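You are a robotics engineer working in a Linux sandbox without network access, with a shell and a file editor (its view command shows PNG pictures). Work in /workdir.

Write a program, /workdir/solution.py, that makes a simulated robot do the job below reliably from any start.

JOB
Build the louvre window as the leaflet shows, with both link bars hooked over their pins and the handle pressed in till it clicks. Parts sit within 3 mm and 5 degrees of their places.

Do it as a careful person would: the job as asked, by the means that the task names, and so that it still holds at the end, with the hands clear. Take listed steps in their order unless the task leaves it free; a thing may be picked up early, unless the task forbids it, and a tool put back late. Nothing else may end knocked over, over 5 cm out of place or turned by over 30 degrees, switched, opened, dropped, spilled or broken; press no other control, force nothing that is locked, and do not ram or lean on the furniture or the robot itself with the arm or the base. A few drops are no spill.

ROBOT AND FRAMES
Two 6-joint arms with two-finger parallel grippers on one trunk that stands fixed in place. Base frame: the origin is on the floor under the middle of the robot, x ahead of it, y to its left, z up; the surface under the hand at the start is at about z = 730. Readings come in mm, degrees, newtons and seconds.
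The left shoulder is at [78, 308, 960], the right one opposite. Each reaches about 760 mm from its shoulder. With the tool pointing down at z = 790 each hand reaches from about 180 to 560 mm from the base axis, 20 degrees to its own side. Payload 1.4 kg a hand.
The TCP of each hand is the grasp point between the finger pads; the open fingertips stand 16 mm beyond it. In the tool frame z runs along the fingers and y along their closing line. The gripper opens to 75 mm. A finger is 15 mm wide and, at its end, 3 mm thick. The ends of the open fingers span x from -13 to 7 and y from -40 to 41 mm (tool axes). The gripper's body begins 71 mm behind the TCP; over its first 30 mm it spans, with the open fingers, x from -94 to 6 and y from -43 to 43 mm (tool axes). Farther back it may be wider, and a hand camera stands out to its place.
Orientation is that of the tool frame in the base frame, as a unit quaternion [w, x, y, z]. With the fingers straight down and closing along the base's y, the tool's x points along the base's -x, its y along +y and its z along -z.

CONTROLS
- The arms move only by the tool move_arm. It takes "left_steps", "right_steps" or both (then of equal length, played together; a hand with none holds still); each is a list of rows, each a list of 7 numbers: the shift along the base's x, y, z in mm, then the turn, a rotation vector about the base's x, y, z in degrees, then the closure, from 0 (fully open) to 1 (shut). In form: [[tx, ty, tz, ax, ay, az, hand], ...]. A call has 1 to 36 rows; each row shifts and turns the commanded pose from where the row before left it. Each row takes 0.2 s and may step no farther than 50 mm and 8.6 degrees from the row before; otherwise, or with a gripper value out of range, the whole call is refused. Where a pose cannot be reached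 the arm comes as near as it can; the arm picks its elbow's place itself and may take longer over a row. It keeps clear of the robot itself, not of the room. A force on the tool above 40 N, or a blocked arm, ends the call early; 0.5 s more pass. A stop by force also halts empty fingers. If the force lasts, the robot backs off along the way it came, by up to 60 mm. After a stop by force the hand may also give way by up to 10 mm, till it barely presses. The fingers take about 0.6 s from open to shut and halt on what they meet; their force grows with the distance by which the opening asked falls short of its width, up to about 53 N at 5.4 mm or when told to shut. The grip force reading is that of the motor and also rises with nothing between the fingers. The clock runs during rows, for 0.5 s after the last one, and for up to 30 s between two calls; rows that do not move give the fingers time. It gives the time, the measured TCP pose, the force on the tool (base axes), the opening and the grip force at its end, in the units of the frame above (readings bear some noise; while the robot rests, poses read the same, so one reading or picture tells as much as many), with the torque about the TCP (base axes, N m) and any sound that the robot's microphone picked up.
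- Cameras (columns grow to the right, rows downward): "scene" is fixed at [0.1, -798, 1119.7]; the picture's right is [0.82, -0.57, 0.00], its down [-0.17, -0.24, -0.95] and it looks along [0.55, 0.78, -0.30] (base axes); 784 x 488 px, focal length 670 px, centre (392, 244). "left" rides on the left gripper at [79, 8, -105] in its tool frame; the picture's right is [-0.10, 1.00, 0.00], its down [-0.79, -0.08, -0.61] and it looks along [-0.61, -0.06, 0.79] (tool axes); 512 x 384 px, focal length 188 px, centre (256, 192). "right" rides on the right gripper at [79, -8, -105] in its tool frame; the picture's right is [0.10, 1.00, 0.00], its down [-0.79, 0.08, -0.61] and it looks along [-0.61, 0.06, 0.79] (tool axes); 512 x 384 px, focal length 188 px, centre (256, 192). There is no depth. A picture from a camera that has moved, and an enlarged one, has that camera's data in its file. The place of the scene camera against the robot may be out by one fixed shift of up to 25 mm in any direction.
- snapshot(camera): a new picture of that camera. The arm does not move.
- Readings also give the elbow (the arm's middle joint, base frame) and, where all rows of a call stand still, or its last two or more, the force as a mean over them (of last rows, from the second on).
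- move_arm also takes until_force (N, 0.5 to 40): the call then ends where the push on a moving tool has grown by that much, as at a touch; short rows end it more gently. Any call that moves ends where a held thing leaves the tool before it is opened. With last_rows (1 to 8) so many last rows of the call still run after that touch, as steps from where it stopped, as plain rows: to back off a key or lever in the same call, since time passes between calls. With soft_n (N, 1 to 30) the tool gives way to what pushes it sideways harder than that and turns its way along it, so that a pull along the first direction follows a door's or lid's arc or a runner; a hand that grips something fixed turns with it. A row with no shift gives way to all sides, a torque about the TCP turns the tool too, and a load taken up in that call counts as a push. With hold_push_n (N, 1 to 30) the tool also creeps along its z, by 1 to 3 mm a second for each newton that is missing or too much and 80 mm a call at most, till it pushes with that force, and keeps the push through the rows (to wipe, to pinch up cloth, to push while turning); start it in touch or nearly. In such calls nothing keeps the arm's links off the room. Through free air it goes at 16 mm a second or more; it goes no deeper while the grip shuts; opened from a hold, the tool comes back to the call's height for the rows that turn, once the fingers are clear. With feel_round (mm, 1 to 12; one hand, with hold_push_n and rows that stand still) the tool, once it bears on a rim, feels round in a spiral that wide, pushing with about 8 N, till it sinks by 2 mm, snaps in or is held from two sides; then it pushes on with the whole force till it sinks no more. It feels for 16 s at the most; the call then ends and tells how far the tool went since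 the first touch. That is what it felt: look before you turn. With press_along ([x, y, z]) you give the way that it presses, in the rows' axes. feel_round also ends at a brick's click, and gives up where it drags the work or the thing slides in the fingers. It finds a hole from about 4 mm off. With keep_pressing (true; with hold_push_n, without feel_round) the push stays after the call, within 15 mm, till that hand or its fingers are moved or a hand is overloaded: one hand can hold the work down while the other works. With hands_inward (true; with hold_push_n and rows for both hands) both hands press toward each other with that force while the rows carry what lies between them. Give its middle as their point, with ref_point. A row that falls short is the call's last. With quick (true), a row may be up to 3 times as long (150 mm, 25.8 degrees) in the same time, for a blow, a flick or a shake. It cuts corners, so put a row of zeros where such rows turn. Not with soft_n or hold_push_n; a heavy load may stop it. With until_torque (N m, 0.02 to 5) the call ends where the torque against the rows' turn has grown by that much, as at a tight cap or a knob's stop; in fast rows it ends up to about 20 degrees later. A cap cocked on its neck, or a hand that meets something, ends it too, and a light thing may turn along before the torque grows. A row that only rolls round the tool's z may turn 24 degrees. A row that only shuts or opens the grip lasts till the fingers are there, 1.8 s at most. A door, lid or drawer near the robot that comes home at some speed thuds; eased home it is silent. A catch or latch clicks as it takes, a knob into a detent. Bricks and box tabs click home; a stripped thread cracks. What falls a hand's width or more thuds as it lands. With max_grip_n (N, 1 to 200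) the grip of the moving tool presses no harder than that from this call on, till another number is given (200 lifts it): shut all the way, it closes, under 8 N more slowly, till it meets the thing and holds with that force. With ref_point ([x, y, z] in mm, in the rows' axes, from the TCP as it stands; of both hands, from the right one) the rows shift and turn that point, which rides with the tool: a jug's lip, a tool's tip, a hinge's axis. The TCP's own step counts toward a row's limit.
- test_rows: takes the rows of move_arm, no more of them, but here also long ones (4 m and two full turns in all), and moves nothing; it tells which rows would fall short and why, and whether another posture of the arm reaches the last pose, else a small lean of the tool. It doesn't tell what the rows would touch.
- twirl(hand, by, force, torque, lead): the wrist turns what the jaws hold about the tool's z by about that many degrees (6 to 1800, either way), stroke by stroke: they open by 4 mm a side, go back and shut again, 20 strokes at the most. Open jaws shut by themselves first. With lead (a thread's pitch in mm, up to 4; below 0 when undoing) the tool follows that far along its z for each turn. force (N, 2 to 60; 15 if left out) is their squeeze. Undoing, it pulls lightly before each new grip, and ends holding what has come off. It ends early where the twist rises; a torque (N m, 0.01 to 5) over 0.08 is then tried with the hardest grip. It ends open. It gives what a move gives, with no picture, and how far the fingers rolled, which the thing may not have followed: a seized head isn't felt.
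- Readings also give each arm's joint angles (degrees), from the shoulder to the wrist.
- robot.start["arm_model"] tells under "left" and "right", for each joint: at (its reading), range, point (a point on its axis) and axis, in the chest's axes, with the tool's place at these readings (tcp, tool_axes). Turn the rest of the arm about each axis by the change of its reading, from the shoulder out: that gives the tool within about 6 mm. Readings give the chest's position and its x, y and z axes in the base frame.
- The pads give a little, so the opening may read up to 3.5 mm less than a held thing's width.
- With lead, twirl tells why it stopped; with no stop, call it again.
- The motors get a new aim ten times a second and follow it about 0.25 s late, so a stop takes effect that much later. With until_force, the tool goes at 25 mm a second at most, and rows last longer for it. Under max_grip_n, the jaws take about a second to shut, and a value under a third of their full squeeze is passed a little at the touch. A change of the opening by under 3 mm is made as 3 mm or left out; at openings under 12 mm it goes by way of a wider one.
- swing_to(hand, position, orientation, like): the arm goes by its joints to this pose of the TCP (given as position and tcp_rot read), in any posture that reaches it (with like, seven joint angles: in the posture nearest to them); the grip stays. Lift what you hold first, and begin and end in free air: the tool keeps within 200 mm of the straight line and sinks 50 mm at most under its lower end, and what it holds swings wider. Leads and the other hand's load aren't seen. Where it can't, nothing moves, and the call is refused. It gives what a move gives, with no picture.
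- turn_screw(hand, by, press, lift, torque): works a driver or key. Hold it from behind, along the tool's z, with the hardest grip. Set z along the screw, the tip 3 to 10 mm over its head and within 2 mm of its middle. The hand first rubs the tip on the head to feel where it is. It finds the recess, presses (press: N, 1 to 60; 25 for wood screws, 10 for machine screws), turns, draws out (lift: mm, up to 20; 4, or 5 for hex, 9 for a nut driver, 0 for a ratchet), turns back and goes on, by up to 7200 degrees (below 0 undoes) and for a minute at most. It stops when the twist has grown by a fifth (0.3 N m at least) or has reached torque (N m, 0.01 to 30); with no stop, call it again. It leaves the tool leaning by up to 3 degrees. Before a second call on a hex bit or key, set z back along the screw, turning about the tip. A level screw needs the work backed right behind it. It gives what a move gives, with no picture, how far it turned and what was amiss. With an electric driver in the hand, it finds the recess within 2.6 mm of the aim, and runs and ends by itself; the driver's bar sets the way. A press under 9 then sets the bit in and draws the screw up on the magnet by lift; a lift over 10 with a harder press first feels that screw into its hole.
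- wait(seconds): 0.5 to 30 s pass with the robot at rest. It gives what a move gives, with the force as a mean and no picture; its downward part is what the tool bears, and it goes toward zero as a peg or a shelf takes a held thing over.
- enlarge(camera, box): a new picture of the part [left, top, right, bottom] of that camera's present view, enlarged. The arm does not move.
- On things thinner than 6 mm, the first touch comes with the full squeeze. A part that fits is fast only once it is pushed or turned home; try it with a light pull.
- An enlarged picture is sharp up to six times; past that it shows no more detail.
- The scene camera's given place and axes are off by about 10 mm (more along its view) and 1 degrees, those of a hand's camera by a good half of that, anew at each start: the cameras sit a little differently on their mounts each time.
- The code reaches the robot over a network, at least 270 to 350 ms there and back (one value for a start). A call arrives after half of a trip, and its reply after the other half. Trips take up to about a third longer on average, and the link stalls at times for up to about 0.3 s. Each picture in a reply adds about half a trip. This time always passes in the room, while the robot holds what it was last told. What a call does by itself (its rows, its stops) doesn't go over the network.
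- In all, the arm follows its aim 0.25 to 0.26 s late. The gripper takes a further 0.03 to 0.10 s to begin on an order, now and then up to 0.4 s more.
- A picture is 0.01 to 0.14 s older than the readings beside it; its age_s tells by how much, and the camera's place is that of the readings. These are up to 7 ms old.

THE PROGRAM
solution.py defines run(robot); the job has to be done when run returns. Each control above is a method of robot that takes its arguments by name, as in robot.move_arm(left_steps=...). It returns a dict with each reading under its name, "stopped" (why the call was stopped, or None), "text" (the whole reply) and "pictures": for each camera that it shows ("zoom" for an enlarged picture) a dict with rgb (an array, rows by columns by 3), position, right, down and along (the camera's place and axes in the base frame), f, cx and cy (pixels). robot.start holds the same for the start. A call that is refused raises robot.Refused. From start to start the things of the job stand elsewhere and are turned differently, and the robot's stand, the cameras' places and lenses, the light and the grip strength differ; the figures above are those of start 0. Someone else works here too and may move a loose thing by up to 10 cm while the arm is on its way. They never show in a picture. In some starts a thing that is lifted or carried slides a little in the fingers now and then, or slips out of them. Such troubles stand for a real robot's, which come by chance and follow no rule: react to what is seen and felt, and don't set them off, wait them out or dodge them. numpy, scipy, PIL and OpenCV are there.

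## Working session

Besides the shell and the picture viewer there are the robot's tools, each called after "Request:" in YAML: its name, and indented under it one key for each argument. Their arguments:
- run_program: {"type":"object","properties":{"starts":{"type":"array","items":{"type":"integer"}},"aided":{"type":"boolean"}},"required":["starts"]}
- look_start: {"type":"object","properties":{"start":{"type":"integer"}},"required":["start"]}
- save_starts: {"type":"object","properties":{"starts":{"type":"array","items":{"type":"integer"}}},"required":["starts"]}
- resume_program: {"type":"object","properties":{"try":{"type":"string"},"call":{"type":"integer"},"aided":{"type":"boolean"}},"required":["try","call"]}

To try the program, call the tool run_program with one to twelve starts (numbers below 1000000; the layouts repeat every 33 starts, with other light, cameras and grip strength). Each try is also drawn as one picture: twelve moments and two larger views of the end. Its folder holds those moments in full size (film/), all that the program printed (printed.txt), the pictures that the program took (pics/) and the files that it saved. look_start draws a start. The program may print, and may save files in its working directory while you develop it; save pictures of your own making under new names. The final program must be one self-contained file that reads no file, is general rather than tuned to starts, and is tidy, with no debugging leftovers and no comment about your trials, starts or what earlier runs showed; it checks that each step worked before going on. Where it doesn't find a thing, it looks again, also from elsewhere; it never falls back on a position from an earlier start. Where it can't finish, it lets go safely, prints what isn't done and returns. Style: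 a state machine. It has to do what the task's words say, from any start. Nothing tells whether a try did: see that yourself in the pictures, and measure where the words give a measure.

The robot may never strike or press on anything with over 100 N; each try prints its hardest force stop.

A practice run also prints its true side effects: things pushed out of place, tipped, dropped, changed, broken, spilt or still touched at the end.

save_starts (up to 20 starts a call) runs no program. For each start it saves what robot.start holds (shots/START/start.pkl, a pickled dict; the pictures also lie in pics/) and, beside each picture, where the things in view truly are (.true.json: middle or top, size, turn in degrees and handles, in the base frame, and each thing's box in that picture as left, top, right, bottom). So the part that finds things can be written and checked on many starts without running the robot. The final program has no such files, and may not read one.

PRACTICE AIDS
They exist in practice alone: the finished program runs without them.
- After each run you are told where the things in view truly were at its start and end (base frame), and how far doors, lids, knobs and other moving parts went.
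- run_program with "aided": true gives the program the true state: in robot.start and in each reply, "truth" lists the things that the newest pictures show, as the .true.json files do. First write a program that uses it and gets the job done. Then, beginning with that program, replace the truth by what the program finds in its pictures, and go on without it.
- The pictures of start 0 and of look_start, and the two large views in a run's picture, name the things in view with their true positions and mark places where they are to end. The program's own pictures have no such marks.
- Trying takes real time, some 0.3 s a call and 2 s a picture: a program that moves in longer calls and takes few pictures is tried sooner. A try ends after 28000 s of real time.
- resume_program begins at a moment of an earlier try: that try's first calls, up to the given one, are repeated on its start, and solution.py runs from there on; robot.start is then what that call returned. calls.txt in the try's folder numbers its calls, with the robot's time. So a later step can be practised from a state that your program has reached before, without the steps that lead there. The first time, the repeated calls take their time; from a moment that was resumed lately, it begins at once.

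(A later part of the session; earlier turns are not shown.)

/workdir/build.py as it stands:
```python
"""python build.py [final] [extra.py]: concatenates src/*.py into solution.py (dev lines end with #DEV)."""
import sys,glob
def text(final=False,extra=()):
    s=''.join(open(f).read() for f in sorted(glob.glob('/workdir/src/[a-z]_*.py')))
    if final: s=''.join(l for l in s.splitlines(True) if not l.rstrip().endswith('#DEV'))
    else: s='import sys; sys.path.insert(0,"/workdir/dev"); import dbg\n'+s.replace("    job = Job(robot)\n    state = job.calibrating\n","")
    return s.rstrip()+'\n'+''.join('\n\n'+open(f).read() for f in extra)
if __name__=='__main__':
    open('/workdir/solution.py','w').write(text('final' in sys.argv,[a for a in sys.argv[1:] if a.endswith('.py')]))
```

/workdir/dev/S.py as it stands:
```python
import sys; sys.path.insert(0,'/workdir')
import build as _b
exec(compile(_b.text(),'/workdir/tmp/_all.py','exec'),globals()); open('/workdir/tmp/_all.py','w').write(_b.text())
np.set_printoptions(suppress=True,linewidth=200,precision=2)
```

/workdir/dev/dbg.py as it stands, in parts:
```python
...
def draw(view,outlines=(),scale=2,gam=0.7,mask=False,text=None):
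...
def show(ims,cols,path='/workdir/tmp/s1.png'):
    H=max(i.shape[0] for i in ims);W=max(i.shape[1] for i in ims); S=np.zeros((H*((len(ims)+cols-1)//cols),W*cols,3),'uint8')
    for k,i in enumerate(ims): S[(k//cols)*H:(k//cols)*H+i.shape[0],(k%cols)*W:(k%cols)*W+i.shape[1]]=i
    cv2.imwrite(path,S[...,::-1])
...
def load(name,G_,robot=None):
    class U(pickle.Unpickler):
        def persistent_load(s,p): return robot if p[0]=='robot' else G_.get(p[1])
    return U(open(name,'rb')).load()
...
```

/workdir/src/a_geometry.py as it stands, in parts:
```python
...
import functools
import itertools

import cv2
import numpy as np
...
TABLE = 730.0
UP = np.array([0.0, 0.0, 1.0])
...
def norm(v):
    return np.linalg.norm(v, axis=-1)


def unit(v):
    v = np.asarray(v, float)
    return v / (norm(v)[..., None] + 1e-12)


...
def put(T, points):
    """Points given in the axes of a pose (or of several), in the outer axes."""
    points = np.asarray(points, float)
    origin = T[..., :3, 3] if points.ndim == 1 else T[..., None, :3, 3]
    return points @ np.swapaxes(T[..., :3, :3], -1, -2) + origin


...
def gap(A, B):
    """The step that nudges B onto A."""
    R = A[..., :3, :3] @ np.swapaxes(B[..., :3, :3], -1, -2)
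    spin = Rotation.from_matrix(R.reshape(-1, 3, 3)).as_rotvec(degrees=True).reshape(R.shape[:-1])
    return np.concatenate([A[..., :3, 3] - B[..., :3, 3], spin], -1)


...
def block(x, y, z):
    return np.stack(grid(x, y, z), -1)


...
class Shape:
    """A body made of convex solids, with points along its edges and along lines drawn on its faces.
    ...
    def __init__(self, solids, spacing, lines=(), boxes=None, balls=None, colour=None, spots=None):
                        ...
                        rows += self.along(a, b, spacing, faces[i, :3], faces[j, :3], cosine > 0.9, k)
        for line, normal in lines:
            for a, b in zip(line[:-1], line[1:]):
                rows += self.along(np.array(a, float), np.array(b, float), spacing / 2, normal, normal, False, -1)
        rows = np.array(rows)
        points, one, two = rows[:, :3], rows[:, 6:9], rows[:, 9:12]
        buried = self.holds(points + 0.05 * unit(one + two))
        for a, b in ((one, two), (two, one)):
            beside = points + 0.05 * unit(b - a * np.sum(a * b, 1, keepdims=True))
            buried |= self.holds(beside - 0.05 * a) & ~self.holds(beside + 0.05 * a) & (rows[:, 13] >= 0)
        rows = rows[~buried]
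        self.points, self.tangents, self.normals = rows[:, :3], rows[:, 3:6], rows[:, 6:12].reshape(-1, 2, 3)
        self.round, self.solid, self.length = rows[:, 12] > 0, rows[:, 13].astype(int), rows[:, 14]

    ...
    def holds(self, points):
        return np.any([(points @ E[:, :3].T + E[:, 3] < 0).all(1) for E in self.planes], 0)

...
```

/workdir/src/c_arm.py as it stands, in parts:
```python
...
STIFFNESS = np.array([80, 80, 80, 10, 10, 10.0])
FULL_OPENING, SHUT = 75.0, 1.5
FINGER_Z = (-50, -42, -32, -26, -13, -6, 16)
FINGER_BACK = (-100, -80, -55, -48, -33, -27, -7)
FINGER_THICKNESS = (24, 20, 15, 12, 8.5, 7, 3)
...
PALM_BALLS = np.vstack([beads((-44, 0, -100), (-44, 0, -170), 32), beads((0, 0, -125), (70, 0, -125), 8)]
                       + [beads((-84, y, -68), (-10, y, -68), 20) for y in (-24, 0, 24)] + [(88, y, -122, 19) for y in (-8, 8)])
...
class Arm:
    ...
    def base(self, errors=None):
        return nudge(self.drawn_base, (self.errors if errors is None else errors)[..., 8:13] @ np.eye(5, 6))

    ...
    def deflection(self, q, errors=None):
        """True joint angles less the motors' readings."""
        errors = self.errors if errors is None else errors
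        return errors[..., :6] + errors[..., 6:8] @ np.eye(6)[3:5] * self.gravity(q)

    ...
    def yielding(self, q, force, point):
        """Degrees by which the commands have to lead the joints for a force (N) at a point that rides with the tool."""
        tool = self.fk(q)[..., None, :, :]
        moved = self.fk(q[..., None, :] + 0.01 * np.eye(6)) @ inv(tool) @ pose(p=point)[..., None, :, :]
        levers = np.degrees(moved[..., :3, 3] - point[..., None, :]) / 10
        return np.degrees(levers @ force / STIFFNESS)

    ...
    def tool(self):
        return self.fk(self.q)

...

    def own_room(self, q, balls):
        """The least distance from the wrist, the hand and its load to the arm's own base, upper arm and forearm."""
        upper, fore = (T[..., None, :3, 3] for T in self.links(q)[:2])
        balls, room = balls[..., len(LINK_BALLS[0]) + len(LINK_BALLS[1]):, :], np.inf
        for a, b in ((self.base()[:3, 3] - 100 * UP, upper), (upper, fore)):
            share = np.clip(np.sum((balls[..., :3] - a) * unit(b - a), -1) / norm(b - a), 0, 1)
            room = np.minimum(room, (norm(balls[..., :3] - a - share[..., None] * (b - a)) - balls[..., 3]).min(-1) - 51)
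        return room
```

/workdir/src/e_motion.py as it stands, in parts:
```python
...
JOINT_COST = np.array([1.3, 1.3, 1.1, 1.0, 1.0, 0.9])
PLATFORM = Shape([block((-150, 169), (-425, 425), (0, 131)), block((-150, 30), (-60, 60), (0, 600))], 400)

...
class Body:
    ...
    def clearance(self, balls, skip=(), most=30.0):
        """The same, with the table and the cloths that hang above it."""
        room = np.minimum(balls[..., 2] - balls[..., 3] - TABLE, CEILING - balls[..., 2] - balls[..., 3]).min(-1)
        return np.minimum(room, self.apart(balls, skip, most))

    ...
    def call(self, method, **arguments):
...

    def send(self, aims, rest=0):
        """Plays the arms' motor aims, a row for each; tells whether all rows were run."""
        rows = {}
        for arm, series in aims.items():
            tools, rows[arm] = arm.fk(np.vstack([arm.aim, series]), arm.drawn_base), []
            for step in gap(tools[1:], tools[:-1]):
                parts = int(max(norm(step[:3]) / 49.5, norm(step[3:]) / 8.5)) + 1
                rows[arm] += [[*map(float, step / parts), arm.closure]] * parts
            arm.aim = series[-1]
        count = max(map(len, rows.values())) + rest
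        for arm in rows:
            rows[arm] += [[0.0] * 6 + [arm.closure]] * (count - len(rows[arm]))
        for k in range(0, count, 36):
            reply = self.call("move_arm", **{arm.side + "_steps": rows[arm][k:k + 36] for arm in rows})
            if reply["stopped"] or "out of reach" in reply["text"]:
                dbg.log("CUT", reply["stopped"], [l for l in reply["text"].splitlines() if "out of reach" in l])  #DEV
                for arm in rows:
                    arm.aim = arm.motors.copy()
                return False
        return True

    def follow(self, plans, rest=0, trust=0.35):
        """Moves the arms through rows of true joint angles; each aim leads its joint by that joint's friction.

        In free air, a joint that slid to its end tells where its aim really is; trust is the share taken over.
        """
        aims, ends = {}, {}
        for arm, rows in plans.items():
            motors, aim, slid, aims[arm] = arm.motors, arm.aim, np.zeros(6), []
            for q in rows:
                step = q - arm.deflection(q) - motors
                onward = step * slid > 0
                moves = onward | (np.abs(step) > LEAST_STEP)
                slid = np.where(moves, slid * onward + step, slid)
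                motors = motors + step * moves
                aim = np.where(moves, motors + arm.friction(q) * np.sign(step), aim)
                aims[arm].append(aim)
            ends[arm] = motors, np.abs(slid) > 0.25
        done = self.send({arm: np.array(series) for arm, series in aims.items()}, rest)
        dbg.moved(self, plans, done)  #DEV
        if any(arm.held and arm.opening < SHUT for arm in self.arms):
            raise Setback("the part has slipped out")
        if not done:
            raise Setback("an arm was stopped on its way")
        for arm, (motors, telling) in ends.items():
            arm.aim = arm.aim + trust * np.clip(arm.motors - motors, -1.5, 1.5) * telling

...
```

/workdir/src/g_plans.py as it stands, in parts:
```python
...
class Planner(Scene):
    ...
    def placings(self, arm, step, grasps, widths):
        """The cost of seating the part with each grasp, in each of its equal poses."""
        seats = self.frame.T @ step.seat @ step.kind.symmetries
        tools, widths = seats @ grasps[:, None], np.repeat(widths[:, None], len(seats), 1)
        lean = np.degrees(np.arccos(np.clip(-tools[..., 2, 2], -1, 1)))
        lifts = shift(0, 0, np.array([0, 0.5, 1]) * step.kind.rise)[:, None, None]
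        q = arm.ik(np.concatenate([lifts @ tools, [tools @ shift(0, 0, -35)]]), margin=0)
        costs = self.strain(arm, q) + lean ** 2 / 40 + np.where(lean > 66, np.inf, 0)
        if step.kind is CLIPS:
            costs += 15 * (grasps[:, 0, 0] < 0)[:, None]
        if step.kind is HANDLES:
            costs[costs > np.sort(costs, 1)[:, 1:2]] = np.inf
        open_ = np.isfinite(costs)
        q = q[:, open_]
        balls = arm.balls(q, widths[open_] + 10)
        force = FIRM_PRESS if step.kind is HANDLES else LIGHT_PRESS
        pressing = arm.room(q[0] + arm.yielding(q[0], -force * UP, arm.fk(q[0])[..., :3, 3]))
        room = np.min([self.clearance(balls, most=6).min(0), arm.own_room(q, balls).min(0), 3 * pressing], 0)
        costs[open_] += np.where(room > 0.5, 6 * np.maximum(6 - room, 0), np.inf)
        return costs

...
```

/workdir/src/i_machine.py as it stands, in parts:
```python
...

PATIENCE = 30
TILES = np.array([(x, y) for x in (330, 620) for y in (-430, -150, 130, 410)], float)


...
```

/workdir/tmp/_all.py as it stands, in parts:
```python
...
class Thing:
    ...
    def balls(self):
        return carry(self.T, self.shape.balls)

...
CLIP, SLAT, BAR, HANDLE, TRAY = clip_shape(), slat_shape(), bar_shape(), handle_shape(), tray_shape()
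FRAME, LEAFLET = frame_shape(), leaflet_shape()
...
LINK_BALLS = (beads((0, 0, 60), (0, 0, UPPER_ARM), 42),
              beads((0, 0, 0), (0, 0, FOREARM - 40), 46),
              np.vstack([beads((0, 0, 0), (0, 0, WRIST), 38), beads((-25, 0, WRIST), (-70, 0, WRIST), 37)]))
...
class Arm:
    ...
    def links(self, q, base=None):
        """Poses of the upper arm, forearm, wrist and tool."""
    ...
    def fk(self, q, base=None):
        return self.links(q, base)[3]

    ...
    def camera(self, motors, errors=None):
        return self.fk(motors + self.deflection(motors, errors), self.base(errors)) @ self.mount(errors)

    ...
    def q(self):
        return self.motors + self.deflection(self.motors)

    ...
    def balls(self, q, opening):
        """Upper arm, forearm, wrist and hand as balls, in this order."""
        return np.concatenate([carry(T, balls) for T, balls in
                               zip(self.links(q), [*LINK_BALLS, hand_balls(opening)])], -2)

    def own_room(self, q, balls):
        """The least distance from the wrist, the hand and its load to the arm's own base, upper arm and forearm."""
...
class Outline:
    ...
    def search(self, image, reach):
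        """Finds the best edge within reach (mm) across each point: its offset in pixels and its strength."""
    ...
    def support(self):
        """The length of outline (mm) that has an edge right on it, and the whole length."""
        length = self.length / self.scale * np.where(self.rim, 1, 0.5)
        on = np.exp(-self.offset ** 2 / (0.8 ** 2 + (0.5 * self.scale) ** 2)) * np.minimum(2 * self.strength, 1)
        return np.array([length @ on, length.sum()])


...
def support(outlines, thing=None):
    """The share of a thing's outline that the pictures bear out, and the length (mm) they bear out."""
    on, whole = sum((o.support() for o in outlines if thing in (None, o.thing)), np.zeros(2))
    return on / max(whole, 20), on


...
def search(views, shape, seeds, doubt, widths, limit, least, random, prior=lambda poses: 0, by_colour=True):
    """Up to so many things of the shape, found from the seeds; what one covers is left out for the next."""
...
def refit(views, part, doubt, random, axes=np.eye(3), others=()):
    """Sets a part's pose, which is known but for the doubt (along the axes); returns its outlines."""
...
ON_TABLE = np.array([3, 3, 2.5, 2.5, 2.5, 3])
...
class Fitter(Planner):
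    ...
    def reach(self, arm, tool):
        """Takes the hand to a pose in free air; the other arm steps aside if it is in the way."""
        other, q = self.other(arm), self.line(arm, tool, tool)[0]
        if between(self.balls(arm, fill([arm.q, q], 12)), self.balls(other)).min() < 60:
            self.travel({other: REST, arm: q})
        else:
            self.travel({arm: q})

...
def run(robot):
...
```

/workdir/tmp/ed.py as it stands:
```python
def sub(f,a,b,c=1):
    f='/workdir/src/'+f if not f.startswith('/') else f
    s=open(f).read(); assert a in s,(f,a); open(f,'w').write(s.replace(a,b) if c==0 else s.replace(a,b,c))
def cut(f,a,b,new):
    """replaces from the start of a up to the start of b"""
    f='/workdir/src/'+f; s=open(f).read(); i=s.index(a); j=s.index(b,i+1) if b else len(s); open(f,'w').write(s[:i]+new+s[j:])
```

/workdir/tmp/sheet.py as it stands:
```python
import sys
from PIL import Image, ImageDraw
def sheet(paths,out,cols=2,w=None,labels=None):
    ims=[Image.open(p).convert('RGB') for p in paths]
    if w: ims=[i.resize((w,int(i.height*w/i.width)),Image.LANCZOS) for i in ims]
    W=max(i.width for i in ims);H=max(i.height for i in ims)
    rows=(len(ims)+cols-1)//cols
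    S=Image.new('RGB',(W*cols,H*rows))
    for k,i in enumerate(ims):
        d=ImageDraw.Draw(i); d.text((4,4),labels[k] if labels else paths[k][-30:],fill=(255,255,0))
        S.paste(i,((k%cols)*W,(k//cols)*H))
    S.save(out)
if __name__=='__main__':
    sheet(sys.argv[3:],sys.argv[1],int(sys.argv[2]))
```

```bash
cd /workdir
cat > tmp/lg.sh <<'E'
#!/bin/bash
# lg.sh RUN [first line] [count]
grep -v "   move" /workdir/runs/$1/out.txt | sed 's/\[ */[/g; s/  */ /g; s/array(//g' | cut -c1-${W:-170} | tail -n +${2:-1} | head -${3:-400}
E
chmod +x tmp/lg.sh; python tmp/sheet.py tmp/s1.png 2 runs/022_start36/fit/034_0.jpg runs/022_start36/fit/035_0.jpg runs/022_start36/fit/035_1.jpg runs/022_start36/fit/033_0.jpg; python - <<'E'
import sys; sys.path.insert(0,'/workdir/dev')
from S import *; import S as SS
import glob
for f in ['407_recovering','429_recovering','454_checking']:
    job,state,c=dbg.load('/workdir/runs/022_start36/st/%s.pkl'%f,vars(SS))
    l,r=job.arms
    a,b=job.balls(l,load=False),job.balls(r,load=False)
    D=cdist(a[:,:3],b[:,:3])-a[:,3:]-b[:,3]
    i,j=np.unravel_index(D.argmin(),D.shape)
    print(f,l.q.round(),r.q.round(),'apart',D.min().round(1),i,j,a[i].round(),b[j].round(),'own',l.own_room(l.q,a).round(1),[len(x) for x in LINK_BALLS])
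E
```

```text
407_recovering [ 19.  -1. 152.  -4. 102.  18.] [ 39.  12. 118. -15.  62. -58.] apart 108.0 17 67 [ 340.  207. 1016.   37.] [ 341.   51. 1041.   12.] own 77.0 [6, 6, 6]
429_recovering [ 19.  -2. 153.  -3. 103.  19.] [ 41.   7. 100.  34.  61. -59.] apart 131.0 17 85 [ 335.  205. 1020.   37.] [ 370.   39. 1018.    2.] own 73.9 [6, 6, 6]
454_checking [ 20. -10. 148.  12. 102.  20.] [ 66.   4. 109.  22.  82.   3.] apart 64.6 11 67 [ 209.  248. 1099.   46.] [ 201.  127. 1084.   12.] own 56.9 [6, 6, 6]
```

View /workdir/tmp/s1.png

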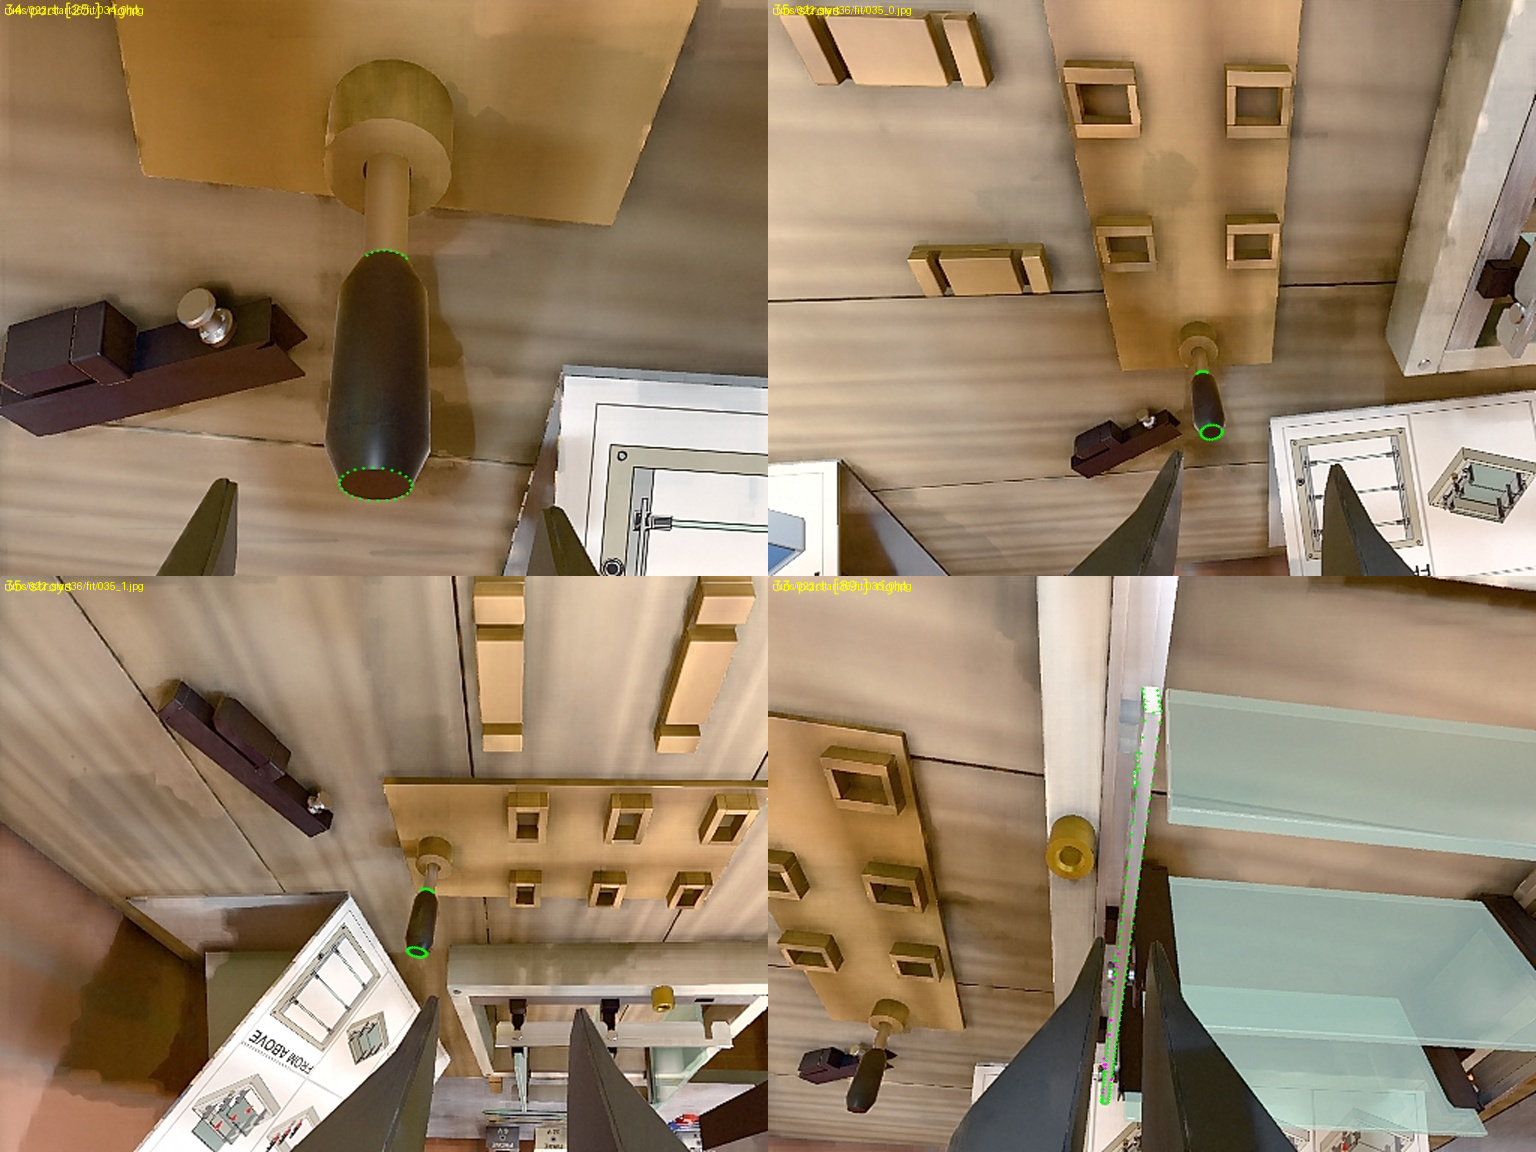

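```bash
cd /workdir; grep -n "" runs/022_start36/out.txt | sed 's/\[ */[/g; s/  */ /g' | awk -F: '$1>=30 && $1<=48' | cut -c1-220; sed -n 28,34p runs/022_start36/calls.txt | cut -c1-200; ls runs/022_start36 | head; python - <<'E'
import sys; sys.path.insert(0,'/workdir/dev')
from S import *; import S as SS
np.set_printoptions(suppress=True,precision=1,linewidth=200)
for f in ['403_inserting','407_recovering','429_recovering','444_inserting']:
    job,state,c=dbg.load('/workdir/runs/022_start36/st/%s.pkl'%f,vars(SS))
    l,r=job.arms
    print(f,l.q,l.motors,l.aim,l.errors[:6])
    for T in l.links(l.q): print('   ',T[:3,3],T[:3,2])
    print('   cam',l.camera(l.motors)[:3,3], 'tcp read', l.fk(l.motors,l.drawn_base)[:3,3])
    print('   right',r.q,[T[:3,3] for T in r.links(r.q)],r.camera(r.motors)[:3,3])
E
```

```text
30: [18.6 -9.2 145.2 11.2 102.3 17.8]]
31:[115] move left 20 to [304.2 383.1 943.3] err [-0.3 -1.8 1.7] dq [0.6 -0.2 -0.1 0.4 0.4 0.2] F [3.8 1. 0.8] w 3.6 
32:[126] move right 18 to [290.3 -384.2 945.9] err [-2. 1. 1.5] dq [0.3 -0.9 0.5 -0. 0.2 -0.4] F [0.5 0.6 -1.4] w 27.6 
33:[139] move right 22 to [425.4 52. 990.5] err [1.3 -0.7 -2.4] dq [-0.3 0.4 -0.3 0.3 -0.4 0.1] F [-0.5 -1.2 -0.2] w 27.6 
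34:[139] move left 9 to [350.4 228. 864.5] err [-1.5 1.9 -1.3] dq [-0.2 0.2 -0.1 0.5 0.1 0.1] F [1.3 0. -1. ] w 3.6 
35:[142] FIT 3 frame left 0.73 565 [1. 1.8 -1.5 0.1 -0.6 -0.3] 
36:[147] FIT 4 frame right 0.79 1143 [2.4 -1.6 -3.2 0.9 0.2 -0.1] 
37:[148] FIT 5 part [88.] 0.88 649 [-1.9 -0.4 -1. -0.1 1.3 -0.3] | in frame [-118.2 -1.7 122.5] true [-119.3 -1.8 123. ] tilt 1 yaw -180.0
38:[157] move left 6 to [350.4 226.8 842.7] err [-3.4 0.3 -0.4] dq [0.3 -0.1 -0.3 1.4 0.3 0.1] F [-0.4 -0.1 0.6] w 3.6 
39:[162] move left 6 to [350.4 226.8 842.7] err [-1.4 -0.4 -1.1] dq [0.2 0.1 0.1 0.2 0.2 0.4] F [0. -0.6 0.9] w 3.6 
40:[167] move left 6 to [350.4 226.8 842.7] err [-0.6 -0. -0.1] dq [0. -0.1 0. 0.1 -0.1 -0.3] F [-0.3 -1.1 1.4] w 3.6 
41:[172] move left 6 to [350.4 226.8 842.7] err [0.5 -0.7 -0.8] dq [-0.1 0.3 -0.1 -0.2 -0.3 -0. ] F [-0.8 -0.1 0.2] w 3.6 
42:[175] FIT 6 frame left 0.76 478 [-0.3 -0.7 0.7 0. 0.1 -0.3] 
43:[180] FIT 7 frame right 0.78 1131 [3.5 -1.7 -2.9 0.8 0.7 0.2] 
44:[181] FIT 8 part [88.] 0.88 585 [0.2 -0.1 -0.1 0. -0.1 0. ] | in frame [-113. 0.3 102.4] true [-113.2 -0.1 103. ] tilt 0 yaw -180.0
45:[181] change [-0.2 -1.1 0.3 -0.2 -1.8 0.5] now [0.3 -1.8 23.5 0.3 -2.8 23.3]
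46:[181] STATE inserting call 403 step 9
47:[190] move left 6 to [350.5 228.1 842.3] err [-0.7 -0.2 -0.2] dq [0.3 0.1 -0.1 0.2 0.5 0.2] F [0.8 -0.8 1.6] w 3.6 
48:[197] move left 7 to [350.3 228.1 820.3] err [-0.2 0.2 0.6] dq [-0.1 -0.3 0.3 -0.3 -0.2 -0. ] F [0.1 -1. 1.9] w 3.6 
28 55.0 s snapshot
29 56.1 s enlarge
30 56.7 s snapshot
31 57.6 s enlarge
32 58.1 s enlarge
33 65.7 s move_arm
34 66.0 s enlarge
calls.txt
film
film.png
fit
out.txt
pics
printed.txt
solution.py
st
403_inserting [ 19.1  -5.4 148.7   3.5 102.8  18.7] [ 19.   -5.9 148.2   0.2 101.2  17. ] [ 18.9  -5.5 148.6  -0.  101.   16.8] [0.1 0.5 0.4 2.7 1.6 1.7]
    [ 89.8 291.8 957.5] [-0.1  0.   1. ]
    [  61.7  301.  1219.8] [ 0.7 -0.3 -0.6]
    [ 248.4  236.7 1062.9] [ 0.5 -0.2 -0.8]
    [350.9 226.2 841.8] [ 0.6  0.  -0.8]
   cam [230.3 221.7 884.2] tcp read [352.4 220.1 849.5]
   right [ 38.5  12.4 117.8 -14.5  62.4 -58.1] [array([  72.6, -286.9,  958.8]), array([ 111.4, -251.1, 1217.5]), array([ 290.5, -110.6, 1108.7]), array([426. ,  51.3, 987.1])] [442.1 -75.4 980.3]
407_recovering [ 18.8  -0.7 152.1  -4.5 102.3  18.5] [ 18.7  -1.2 151.7  -7.8 100.7  16.8] [ 18.7  -1.2 151.7  -7.8 100.7  16.8] [0.1 0.5 0.4 2.7 1.6 1.7]
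    [ 89.9 291.9 957.5] [-0.  0.  1.]
    [  81.9  294.1 1221.3] [ 0.7 -0.2 -0.7]
    [ 246.1  238.6 1038.1] [ 0.5 -0.2 -0.8]
    [347.7 227.5 816.6] [ 0.6  0.  -0.8]
   cam [227.3 223.4 859.5] tcp read [349.1 221.4 824.1]
   right [ 38.5  12.4 117.8 -14.5  62.3 -58.2] [array([  72.6, -286.9,  958.8]), array([ 111.6, -250.9, 1217.5]), array([ 290.5, -110.5, 1108.4]), array([425.8,  51.5, 986.6])] [442.2 -75.1 980. ]
429_recovering [ 19.4  -2.4 152.6  -3.4 103.2  19.3] [ 19.4  -2.9 152.2  -6.7 101.6  17.6] [ 19.4  -2.9 152.2  -6.7 101.6  17.6] [0.1 0.5 0.4 2.7 1.6 1.7]
    [ 89.8 291.7 957.5] [-0.1  0.   1. ]
    [  74.6  296.4 1221. ] [ 0.7 -0.2 -0.7]
    [ 241.7  237.9 1041.3] [ 0.5 -0.2 -0.8]
    [344.2 227.6 820.2] [ 0.6  0.  -0.8]
   cam [223.6 222.2 862.4] tcp read [345.5 221.4 827.8]
   right [ 40.5   6.5  99.9  33.6  61.1 -58.5] [array([  72.2, -286.4,  958.8]), array([  89.5, -266.2, 1221.5]), array([ 281.2, -102.4, 1213.5]), array([ 357.1,   21.1, 1018. ])] [ 381.7 -102.8 1037.8]
444_inserting [ 18.3  -4.2 145.4  10.1 101.4  18.9] [ 18.3  -4.7 145.    6.9  99.8  17.2] [ 18.1  -4.2 145.4   6.3  99.4  16.9] [0.1 0.5 0.4 2.7 1.6 1.7]
    [ 89.9 292.1 957.5] [-0.1  0.   1. ]
    [  66.9  299.2 1220.4] [ 0.8 -0.3 -0.6]
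    [ 259.6  235.6 1070.5] [ 0.5 -0.2 -0.9]
    [344.  228.  841.7] [ 0.5  0.  -0.9]
   cam [227.3 222.9 893.8] tcp read [345.7 222.  848.3]
   right [ 65.8   3.9 108.6  21.7  82.3   2.6] [array([  65.2, -281.1,  958.7]), array([  67. , -264.1, 1222.1]), array([ 169.8,  -36.7, 1185.2]), array([209.1, 100.7, 987.9])] [ 172.8  -21.3 1000.4]
```

```bash
cd /workdir; python - <<'E'
import sys; sys.path.insert(0,'tmp')
from ed import *
sub('a_geometry.py',"""            beside = points + 0.05 * unit(b - a * np.sum(a * b, 1, keepdims=True))
            buried |= self.holds(beside - 0.05 * a) & ~self.holds(beside + 0.05 * a) & (rows[:, 13] >= 0)""",
"""            beside = points + 0.2 * unit(b - a * np.sum(a * b, 1, keepdims=True))
            buried |= self.holds(beside - 0.004 * a) & ~self.holds(beside + 0.004 * a) & (rows[:, 13] >= 0)""")
sub('a_geometry.py',"import itertools\n","import itertools\nimport re\n")
cut('e_motion.py',"    def send(self","    def follow(",'''    def send(self, aims, rest=0):
        """Plays the arms' motor aims, a row for each; tells whether all rows were run."""
        rows, passed = {}, {}
        for arm, series in aims.items():
            tools, rows[arm], passed[arm] = arm.fk(np.vstack([arm.aim, series]), arm.drawn_base), [], [arm.aim]
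            for step, aim in zip(gap(tools[1:], tools[:-1]), series):
                parts = int(max(norm(step[:3]) / 49.5, norm(step[3:]) / 8.5)) + 1
                rows[arm] += [[*map(float, step / parts), arm.closure]] * parts
                passed[arm] += list(np.linspace(passed[arm][-1], aim, parts + 1)[1:])
            arm.aim = series[-1]
        count = max(map(len, rows.values())) + rest
        for arm in rows:
            rows[arm] += [[0.0] * 6 + [arm.closure]] * (count - len(rows[arm]))
        for k in range(0, count, 36):
            reply = self.call("move_arm", **{arm.side + "_steps": rows[arm][k:k + 36] for arm in rows})
            short = re.search(r"out of reach.*?row (\\d+)", reply["text"])
            if reply["stopped"] or short:
                dbg.log("CUT", reply["stopped"], [l for l in reply["text"].splitlines() if "out of reach" in l])  #DEV
                for arm in rows:
                    last = [arm.motors] if reply["stopped"] else passed[arm][:k + int(short[1]) + 1][-2:]
                    arm.aim = np.clip(arm.motors, np.min(last, 0), np.max(last, 0))
                return False
        return True

''')
cut('c_arm.py','''    def own_room(self''',None,'''    def own_room(self, q, balls):
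        """The least distance from the wrist, the hand and its load to the arm's own base, upper arm and forearm.

        The robot also keeps the hand off its platform, going by the motors' readings.
        """
        upper, fore = (T[..., None, :3, 3] for T in self.links(q)[:2])
        palm = put(self.fk(q - self.deflection(q), self.drawn_base), PALM_BALLS[:, :3])
        room = (np.maximum(palm[..., 0] - PLATFORM_FRONT, palm[..., 2] - PLATFORM_TOP) - PALM_BALLS[:, 3]).min(-1)
        balls = balls[..., len(LINK_BALLS[0]) + len(LINK_BALLS[1]):, :]
        for a, b in ((self.base()[:3, 3] - 100 * UP, upper), (upper, fore)):
            share = np.clip(np.sum((balls[..., :3] - a) * unit(b - a), -1) / norm(b - a), 0, 1)
            room = np.minimum(room, (norm(balls[..., :3] - a - share[..., None] * (b - a)) - balls[..., 3]).min(-1) - 51)
        return room


''')
sub('c_arm.py',"FULL_OPENING, SHUT = 75.0, 1.5\n","FULL_OPENING, SHUT = 75.0, 1.5\nPLATFORM_FRONT, PLATFORM_TOP = 169.0, 861.0\n")
sub('e_motion.py',"PLATFORM = Shape([block((-150, 169), (-425, 425), (0, 131)), block((-150, 30), (-60, 60), (0, 600))], 400)",
"PLATFORM = Shape([block((-150, PLATFORM_FRONT), (-425, 425), (0, PLATFORM_TOP - TABLE)),\n                  block((-150, 30), (-60, 60), (0, 600))], 400)")
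sub('g_plans.py',"""        pressing = arm.room(q[0] + arm.yielding(q[0], -force * UP, arm.fk(q[0])[..., :3, 3]))
        room = np.min([self.clearance(balls, most=6).min(0), arm.own_room(q, balls).min(0), 3 * pressing], 0)
""","""        pressing = q[0] + arm.yielding(q[0], -force * UP, arm.fk(q[0])[..., :3, 3])
        room = np.min([self.clearance(balls, most=6).min(0), arm.own_room(q, balls).min(0), 3 * arm.room(pressing),
                       arm.own_room(pressing, arm.balls(pressing, widths[open_])) - 3], 0)
""")
E
python - <<'E'
import sys; sys.path.insert(0,'/workdir/dev')
from S import *; import S as SS
np.set_printoptions(suppress=True,precision=1,linewidth=200)
for n in 'HANDLE CLIP FRAME TRAY BAR SLAT'.split(): s=vars(SS)[n]; print(n,len(s.points),s.round.sum(),s.length[~s.round].sum())
job,state,c=dbg.load('/workdir/runs/022_start36/st/407_recovering.pkl',vars(SS))
l=job.left; q=l.q; print(l.own_room(q,job.balls(l)))
for f in (3.5,7):
    p=q+l.yielding(q,-f*UP,l.tool[:3,3]); print(p-q,l.own_room(p,job.balls(l,p)))
tag,views,item,before,frame=dbg.load('/workdir/runs/022_start36/fit/034.pkl',vars(SS))
item.T=before
o=refit(views,item,ON_TABLE,np.random.default_rng(0)); print(support(o),item.centre,item.T[:3,2])
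dbg.show([dbg.draw(views[0],o,2)],1)
E
```

```text
HANDLE 768 672 140.96828759765572
CLIP 465 64 1164.8828229570058
FRAME 868 48 5498.578229064646
TRAY 696 72 2675.1830867187496
BAR 394 96 1199.0962339850357
SLAT 212 0 1264.0
15.950399609727526
[ 0.   0.7  0.7  2.  -0.4 -0. ] 4.704635127463263
[ 0.   1.3  1.4  4.  -0.7 -0. ] -6.493732854667741
(np.float64(0.7658963676413942), np.float64(139.17921196986978)) [ 557.2 -157.5  777.1] [0.1 0.  1. ]
```

View /workdir/tmp/s1.png

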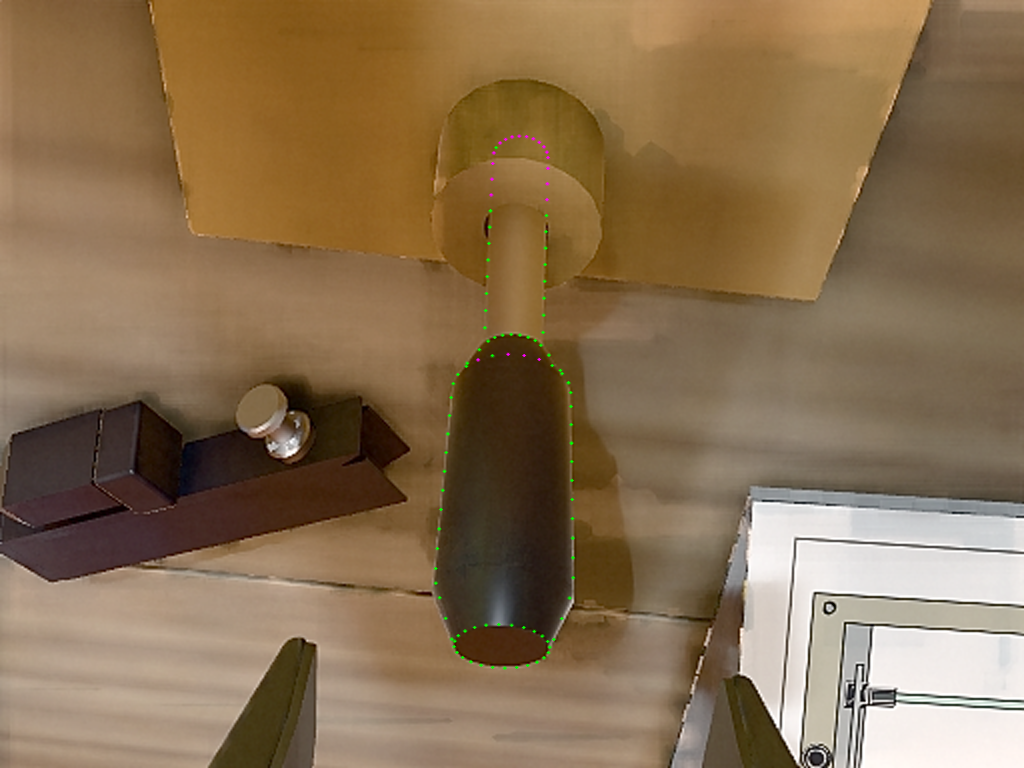

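```bash
cd /workdir; python - <<'E'
import sys; sys.path.insert(0,'tmp')
from ed import *
sub('i_machine.py',"PATIENCE = 30\n","PATIENCE = 30\nPATIENCE = 6  #DEV\n")
E
python build.py
```

```text
(no output)
```

Request:
resume_program:
  try: "019_start36"
  call: 375
  aided: true

```text
start 36: the program ran to its end; ended at 1068 s after 133 calls; force stops 0; side effects: lv handle is still touched; picture: runs/023_start36/film.png
truly, at the start (base frame, mm): louvre frame middle [418.0, 104.0, 761.0], turned -83.0 degrees; glass slat middle [462.0, 400.0, 786.0], turned 0.0 degrees; glass slat middle [462.0, 345.0, 786.0], turned 0.0 degrees; glass slat middle [462.0, 290.0, 786.0], turned 0.0 degrees; slat clip middle [550.0, -324.0, 738.0], turned 72.0 degrees; slat clip middle [484.0, -403.0, 738.0], turned 160.0 degrees; slat clip middle [543.0, -180.0, 752.0], turned -154.0 degrees; slat clip middle [278.0, -128.0, 738.0], turned -48.0 degrees; slat clip middle [640.0, -220.0, 738.0], turned -151.0 degrees; slat clip middle [559.0, -234.0, 761.0], turned 175.0 degrees; link bar middle [462.0, -247.0, 748.0], turned -90.0 degrees; link bar middle [462.0, -287.0, 748.0], turned -90.0 degrees; louvre handle middle [557.0, -156.0, 776.0], turned 90.0 degrees; blue mailer left front ear middle [275.0, -513.0, 731.0], turned to -0.0 degrees (shut 90.0, open 0.0); blue mailer left wall top middle [357.0, -475.0, 731.0], turned to 0.0 degrees (shut 90.0, open 0.0); blue mailer left inner wall middle [357.0, -445.0, 731.0], turned to 0.0 degrees (shut 90.0, open 0.0)
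truly, at the end (base frame, mm): louvre frame middle [411.0, -206.0, 769.0], turned -112.0 degrees; glass slat middle [336.0, -179.0, 791.0], turned -108.0 degrees; glass slat middle [410.0, -208.0, 797.0], turned -112.0 degrees; glass slat middle [492.0, -240.0, 797.0], turned -112.0 degrees; slat clip middle [371.0, -306.0, 782.0], turned -112.0 degrees; slat clip middle [451.0, -108.0, 794.0], turned 67.0 degrees; slat clip middle [370.0, -75.0, 793.0], turned 68.0 degrees; slat clip middle [533.0, -141.0, 793.0], turned 68.0 degrees; slat clip middle [640.0, -220.0, 738.0], turned -151.0 degrees; slat clip middle [453.0, -338.0, 782.0], turned -112.0 degrees; link bar middle [454.0, -102.0, 823.0], turned 68.0 degrees; link bar middle [366.0, -316.0, 810.0], turned -112.0 degrees; louvre handle middle [208.0, -16.0, 973.0], turned 122.0 degrees; green plug middle [280.0, 729.0, 738.0], turned 0.0 degrees
truly, parts that move: blue mailer left front ear turns from 90 (shut) to 0 (open) degrees: -0 at the start, -0 to -0 on the way, -0 at the end; blue mailer left wall top turns from 90 (shut) to 0 (open) degrees: 0 at the start, 0 to 0 on the way, 0 at the end; blue mailer left inner wall turns from 90 (shut) to 0 (open) degrees: 0 at the start, 0 to 0 on the way, 0 at the end; blue mailer left outer wall turns from 90 (shut) to 0 (open) degrees: -0 at the start, -0 to -0 on the way, -0 at the end; blue mailer left back ear turns from 90 (shut) to 0 (open) degrees: 0 at the start, 0 to 0 on the way, 0 at the end
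```

```bash
cd /workdir; tmp/lg.sh 023_start36
```

```text
[2] resumed ['/workdir/runs/019_start36/st/375_picking.pkl', 'choosing', 'job.steps=STEPS[9:]'] picking 375
[2] STATE choosing call 375 step 9
[7] picks [('right', [459., -288., 749.]), 182, 0), ('right', [459., -249., 750.]), 182, 0)]
[7] STATE picking call 375 step 9
[23] FIT 1 part [74.] 0.74 154 [0.1 -1.3 -0.9 2.6 1.8 -0.4] | err [-2.8 -3. 0.7]
[36] closed right short -0.1 width 3.5 4 [1. 0.4 1. 0.2 -0.2 -0. ]
[40] STATE routing call 382 step 9
[40] routing right inf
[40] STATE passing call 382 step 9
[68] FIT 2 part [85.] 0.85 255 [0.9 1.8 1.4 1. 0.1 -0.4] | err [-1.4 -0.6 1.3]
[80] closed left short -0.2 width 3.6 4 [-1.2 0.4 -1.1 0.2 0.1 -0.1]
[88] STATE routing call 390 step 9
[88] routing left 14.395453734260034
[88] STATE lining_up call 390 step 9
[113] FIT 3 frame left 0.76 681 [0.5 0.9 -0.6 -0. -0.4 -0.4] 
[119] FIT 4 frame right 0.78 1174 [2.1 -0.9 -2.8 1. 0.1 -0.1] 
[120] FIT 5 part [87.] 0.87 693 [0.9 -0.3 -2.8 -0.2 1.1 -0.1] | in frame [-114.7 -0.2 118.9] true [-115.2 0. 119. ] tilt 2 yaw 179.0
[141] FIT 6 frame left 0.73 517 [0.1 0.4 0.2 0.1 0.1 0. ] 
[146] FIT 7 frame right 0.79 1158 [4.2 -0. -3.4 1. 0.5 0.4] 
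[147] FIT 8 part [89.] 0.89 643 [-0. -0. -0. 0. -0.1 -0. ] | in frame [-116. -0.6 102.7] true [-116.2 -0.9 103. ] tilt 0 yaw -180.0
[147] change [0.1 0.6 -0. 0.1 0.7 0.1] now [-0.7 0.6 23.9 -0.7 1. 23.5]
[147] STATE inserting call 399 step 9
[176] peck 0 0 [0.9 0.2 1.6 0.9 0.5 2. ] [-0.8 -0.3 1.1]
[191] pressed 7.0 0 [-0.9 -1.7 -0.3 -0.9 -1.4 -0. ] [-0.5 1.4 -1.9]
[197] STATE checking call 409 step 9
[201] FIT 9 frame left 0.71 680 [0. 0.8 -0.1 -0.2 0.1 0.2] 
[205] FIT 10 frame right 0.78 1010 [2.8 2.7 1. 0. 0.3 0.3] 
[207] FIT 11 part [86.] 0.86 603 [-0.7 -0.1 -0.5 -1. -0.1 0.3] | in frame [-115.2 -0.7 78.5] true [-116.2 0.1 79. ] tilt 1 yaw -180.0
[207] seated a link bar 0.86 [-0.7 -0.1 -0.5]
[212] STATE choosing call 412 step 10
[213] picks [('right', [459., -288., 749.]), 5, 0)]
[213] STATE picking call 412 step 10
[225] FIT 12 part [87.] 0.87 386 [1. -0.6 1.6 0.4 0.9 -0.2] | err [-1.6 -1.5 2.9]
[233] closed right short 0.2 width 3.6 4 [0.7 0. 0.2 0.3 0. 0.3]
[236] STATE routing call 418 step 10
[237] routing right 4.461780827750731
[237] STATE lining_up call 418 step 10
[248] FIT 13 frame right 0.81 894 [-0.1 0.1 0.4 -0.1 0. 0.1] 
[253] FIT 14 frame left 0.72 802 [-1. -1.1 -1.9 -0.5 -0.7 0.1] 
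[253] FIT 15 part [86.] 0.86 762 [1.1 0.1 -3.2 -0.1 -1.5 0.1] | in frame [114.8 1.5 118.6] true [114.2 1. 119. ] tilt 1 yaw 0.0
[279] FIT 16 frame right 0.78 738 [-1.4 1.5 0.6 -0.1 -0.1 0. ] 
[283] FIT 17 frame left 0.72 805 [-0.5 -0.7 -2.6 -0.5 -0.7 -0.1] 
[284] FIT 18 part [88.] 0.88 722 [0.2 -0. -0.9 -0.2 0.2 -0. ] | in frame [112.9 -1.2 104.1] true [113.1 -0.9 104. ] tilt 0 yaw 0.0
[284] change [-1. 1.2 0. -1. 1.3 -0.2] now [-1.2 2.2 25.2 -1.2 2.5 25. ]
[284] STATE inserting call 427 step 10
[299] peck 0 0 [0.3 -0.5 1.6 0.3 0.1 1. ] [-0.6 -0.1 -0.9]
[314] pressed 7.0 0 [1. -0.2 -0.3 1. -0.3 -1.4] [-0.2 -0.1 0. ]
[319] STATE checking call 434 step 10
[322] FIT 19 frame right 0.77 772 [1. -1.8 -1.6 0.1 0. -0.1] 
[326] FIT 20 frame left 0.77 625 [1.8 -4.2 0.6 0.3 -0.5 -0.1] 
[327] FIT 21 part [86.] 0.86 839 [0.5 -0.3 -0.6 -0.8 -0.1 0. ] | in frame [115.6 0.5 78.4] true [115.2 -0. 79. ] tilt 1 yaw 0.0
[327] seated a link bar 0.86 [0.5 -0.3 -0.6]
[327] STATE choosing call 436 step 11
[328] picks [('left', [554., -156., 777.]), 122, 0), ('right', [554., -156., 777.]), 27, 0)]
[328] STATE picking call 436 step 11
[338] FIT 22 part [88.] 0.88 130 [2.2 -1.4 -1. -1.1 1.3 -0.1] | err [-0.4 -1.7 0.4]
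[347] closed right short -0.3 width 16.2 17 [-1.6 1.8 -1.8 -0.1 0.3 0. ]
[351] STATE routing call 442 step 11
[351] routing right 22.153141150830848
[351] STATE lining_up call 442 step 11
[361] FIT 23 frame right 0.67 1467 [0.4 0.5 -0.2 0.1 -0. -0.1] 
[367] FIT 24 frame left 0.71 342 [1.6 -1. -0.5 0. -0.2 -0.1] 
[368] FIT 25 part [82.] 0.82 211 [0.1 -1.2 0.2 -0.9 -0.4 0. ] | in frame [140.6 -43.6 123.3] true [139.9 -44.4 123. ] tilt 1 yaw -131.0
[388] FIT 26 frame right 0.68 1442 [-1.1 0.9 0.9 0. -0.1 0.2] 
[394] FIT 27 frame left 0.70 325 [0.4 -1.7 -0.2 0. -0.1 0. ] 
[395] FIT 28 part [79.] 0.79 184 [0.1 0.3 -0.2 -0.3 0.1 0. ] | in frame [137.4 -45.6 107. ] true [136.8 -46.2 107. ] tilt 0 yaw -131.0
[395] change [-1.3 -1.2 0.8] now [-1.4 -1.6 27.5]
[395] STATE inserting call 450 step 11
[420] peck 0 0 [0.3 0.2 10.3] [0.1 -0.1 1.2]
[437] pressed 15 0 [-1.3 -0.6 6.1] [0.8 -0.7 1.4]
[450] pressed 25 0 [0.4 0.4 5.5] [-4.8 -2. 1.5]
[466] pressed 35.0 0 [-0.2 -0.1 5.8] [-0.8 -0.7 1.6]
[482] pressed 35.0 0 [-1.2 -0.5 5.6] [0. -0.8 4.3]
[482] SETBACK the handle does not go home
[482] STATE recovering call 464 step 11
[488] STATE routing call 465 step 11
[488] routing right 23.029425148062412
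[488] STATE lining_up call 465 step 11
[499] FIT 29 frame right 0.37 701 [1.4 1.7 -6.5 0.4 -0.6 0.4] 
[499] SETBACK the frame is not where it was
[499] STATE recovering call 467 step 11
[511] STATE relocating call 468 step 11
[532] match [313, 314, 282]
[551] match [297, 284, 267]
[571] match [381, 345, 363]
[586] match [384, 358, 340]
[586] SETBACK the frame can't be found again
[586] STATE recovering call 476 step 11
[586] STATE relocating call 476 step 11
[604] match [335, 281, 266]
[622] match [324, 318, 294]
[638] match [414, 389, 377]
[653] match [375, 389, 361]
[653] SETBACK the frame can't be found again
[653] STATE recovering call 484 step 11
[653] STATE relocating call 484 step 11
[675] match [344, 341, 314]
[688] match [297, 293, 267]
[702] match [416, 361, 413]
[714] match [316, 297, 273]
[714] SETBACK the frame can't be found again
[714] STATE recovering call 492 step 11
[714] STATE relocating call 492 step 11
[732] match [299, 299, 267]
[744] match [342, 336, 349]
[759] match [404, 396, 390]
[771] match [304, 279, 298]
[771] SETBACK the frame can't be found again
[771] STATE recovering call 500 step 11
[771] STATE relocating call 500 step 11
[791] match [305, 316, 280]
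[804] match [276, 272, 248]
[821] match [418, 365, 364]
[836] match [375, 366, 362]
[836] SETBACK the frame can't be found again
[836] STATE recovering call 508 step 11
[836] STATE giving_up call 508 step 11
[845] SETBACK there is no free place on the table
Not done: the handle
```

```bash
cd /workdir; grep -n "" runs/023_start36/out.txt | sed 's/\[ */[/g; s/  */ /g' | sed -n '/STATE inserting call 450/,/FIT 29/p' | cut -c1-200; sed -n 448,468p runs/023_start36/calls.txt; python tmp/sheet.py tmp/s1.png 2 runs/023_start36/fit/028_0.jpg runs/023_start36/fit/028_1.jpg runs/023_start36/fit/029_0.jpg runs/023_start36/fit/025_1.jpg
```

```text
117:[395] STATE inserting call 450 step 11
118:[402] move right 6 to [365.7 -31.7 862.1] err [0.1 1. -1.6] dq [0.1 0.4 -0.2 -0. 0.2 0.3] F [-1. -0.3 1.4] w 16.2 
119:[406] move right 6 to [365.7 -31.7 862.1] err [-0.1 -1.1 2.1] dq [-0.2 -0.4 0.1 0.3 -0.2 -0.2] F [0.4 0.6 1.4] w 16.2 
120:[411] move right 6 to [365.7 -31.7 862.1] err [1.2 0.5 -1.1] dq [-0.1 0.2 0.1 -0.5 -0.1 -0.1] F [-0.2 1. 1.5] w 16.2 
121:[415] move right 6 to [365.7 -31.7 862.1] err [0.4 -0.2 0.3] dq [0. 0.1 -0.3 0.4 0.3 0.1] F [0.2 -0.5 1.1] w 16.2 
122:[420] move right 6 to [365.7 -31.8 845.1] err [0.2 -0.4 0.3] dq [-0.1 -0.1 0.1 -0. -0.1 -0. ] F [0.1 -0.1 1.2] w 16.2 
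123:[420] peck 0 0 [0.3 0.2 10.3] [0.1 -0.1 1.2]
124:[424] move right 3 to [365.6 -31.8 835.1] err [-0.7 1.1 6.6] dq [0.1 -0.8 -0.6 1.3 -0.1 -0. ] F [0.6 0.2 7.8] w 16.2 
125:[432] move right 7 to [319. -73.7 788.3] err [44. 41. 50.] dq [0.2 -4.8 -3.4 -5.9 -0.8 -0.1] F [-1. -2.8 18.4] w 16.2 
126:[437] pressed 15 0 [-1.3 -0.6 6.1] [0.8 -0.7 1.4]
127:[445] move right 9 to [285.5 -103.6 766.7] err [74.4 66.1 64.5] dq [-0. -6.9 -5.1 -10.5 -1.3 -0.2] F [-2.3 -1.3 25.4] w 16.2 
128:[450] pressed 25 0 [0.4 0.4 5.5] [-4.8 -2. 1.5]
129:[460] move right 11 to [251.1 -134.1 752.9] err [107.9 95.6 77. ] dq [-0. -9.7 -6.9 -15.5 -2. -0.5] F [2.1 0.7 36.1] w 16.2 
130:[466] pressed 35.0 0 [-0.2 -0.1 5.8] [-0.8 -0.7 1.6]
131:[476] move right 11 to [251.1 -134.1 752.9] err [106.6 97.1 76.8] dq [0.2 -9.8 -6.6 -15.9 -1.9 -0.2] F [-2.3 -3.2 34.5] w 16.2 
132:[482] pressed 35.0 0 [-1.2 -0.5 5.6] [0. -0.8 4.3]
133:[482] SETBACK the handle does not go home
134:[482] STATE recovering call 464 step 11
135:[488] move right 4 to [364.4 -30.8 870.7] err [-7.2 -7.5 -23.1] dq [0.2 2.2 1.9 -1.3 0.8 -0.3] F [0.3 2.2 -12.2] w 16.2 
136:[488] STATE routing call 465 step 11
137:[488] routing right 23.029425148062412
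138:[488] STATE lining_up call 465 step 11
139:[495] move left 4 to [237.6 33.1 954.9] err [0.6 1. 0.7] dq [-0.3 0.1 -0.4 0.7 -0.2 -0.4] F [0.2 -1.4 1.1] w 13.7 
140:[495] move right 2 to [365.7 -31.7 877.1] err [-7.3 -8.1 -20.3] dq [0.4 2.1 1.1 0.3 1.2 -1. ] F [2.5 3.6 -12.8] w 16.2 
141:[499] FIT 29 frame right 0.37 701 [1.4 1.7 -6.5 0.4 -0.6 0.4] 
448 898.4 s move_arm
449 898.8 s enlarge
450 900.9 s enlarge
451 904.7 s move_arm
452 906.8 s move_arm
453 908.8 s move_arm
454 910.9 s move_arm
455 913.0 s move_arm
456 914.5 s move_arm
457 917.0 s move_arm
458 918.5 s move_arm
459 921.4 s move_arm
460 923.0 s move_arm
461 926.3 s move_arm
462 928.2 s move_arm
463 931.5 s move_arm
464 933.3 s move_arm
465 935.2 s move_arm
466 937.2 s move_arm
467 937.5 s enlarge
468 941.1 s move_arm
```

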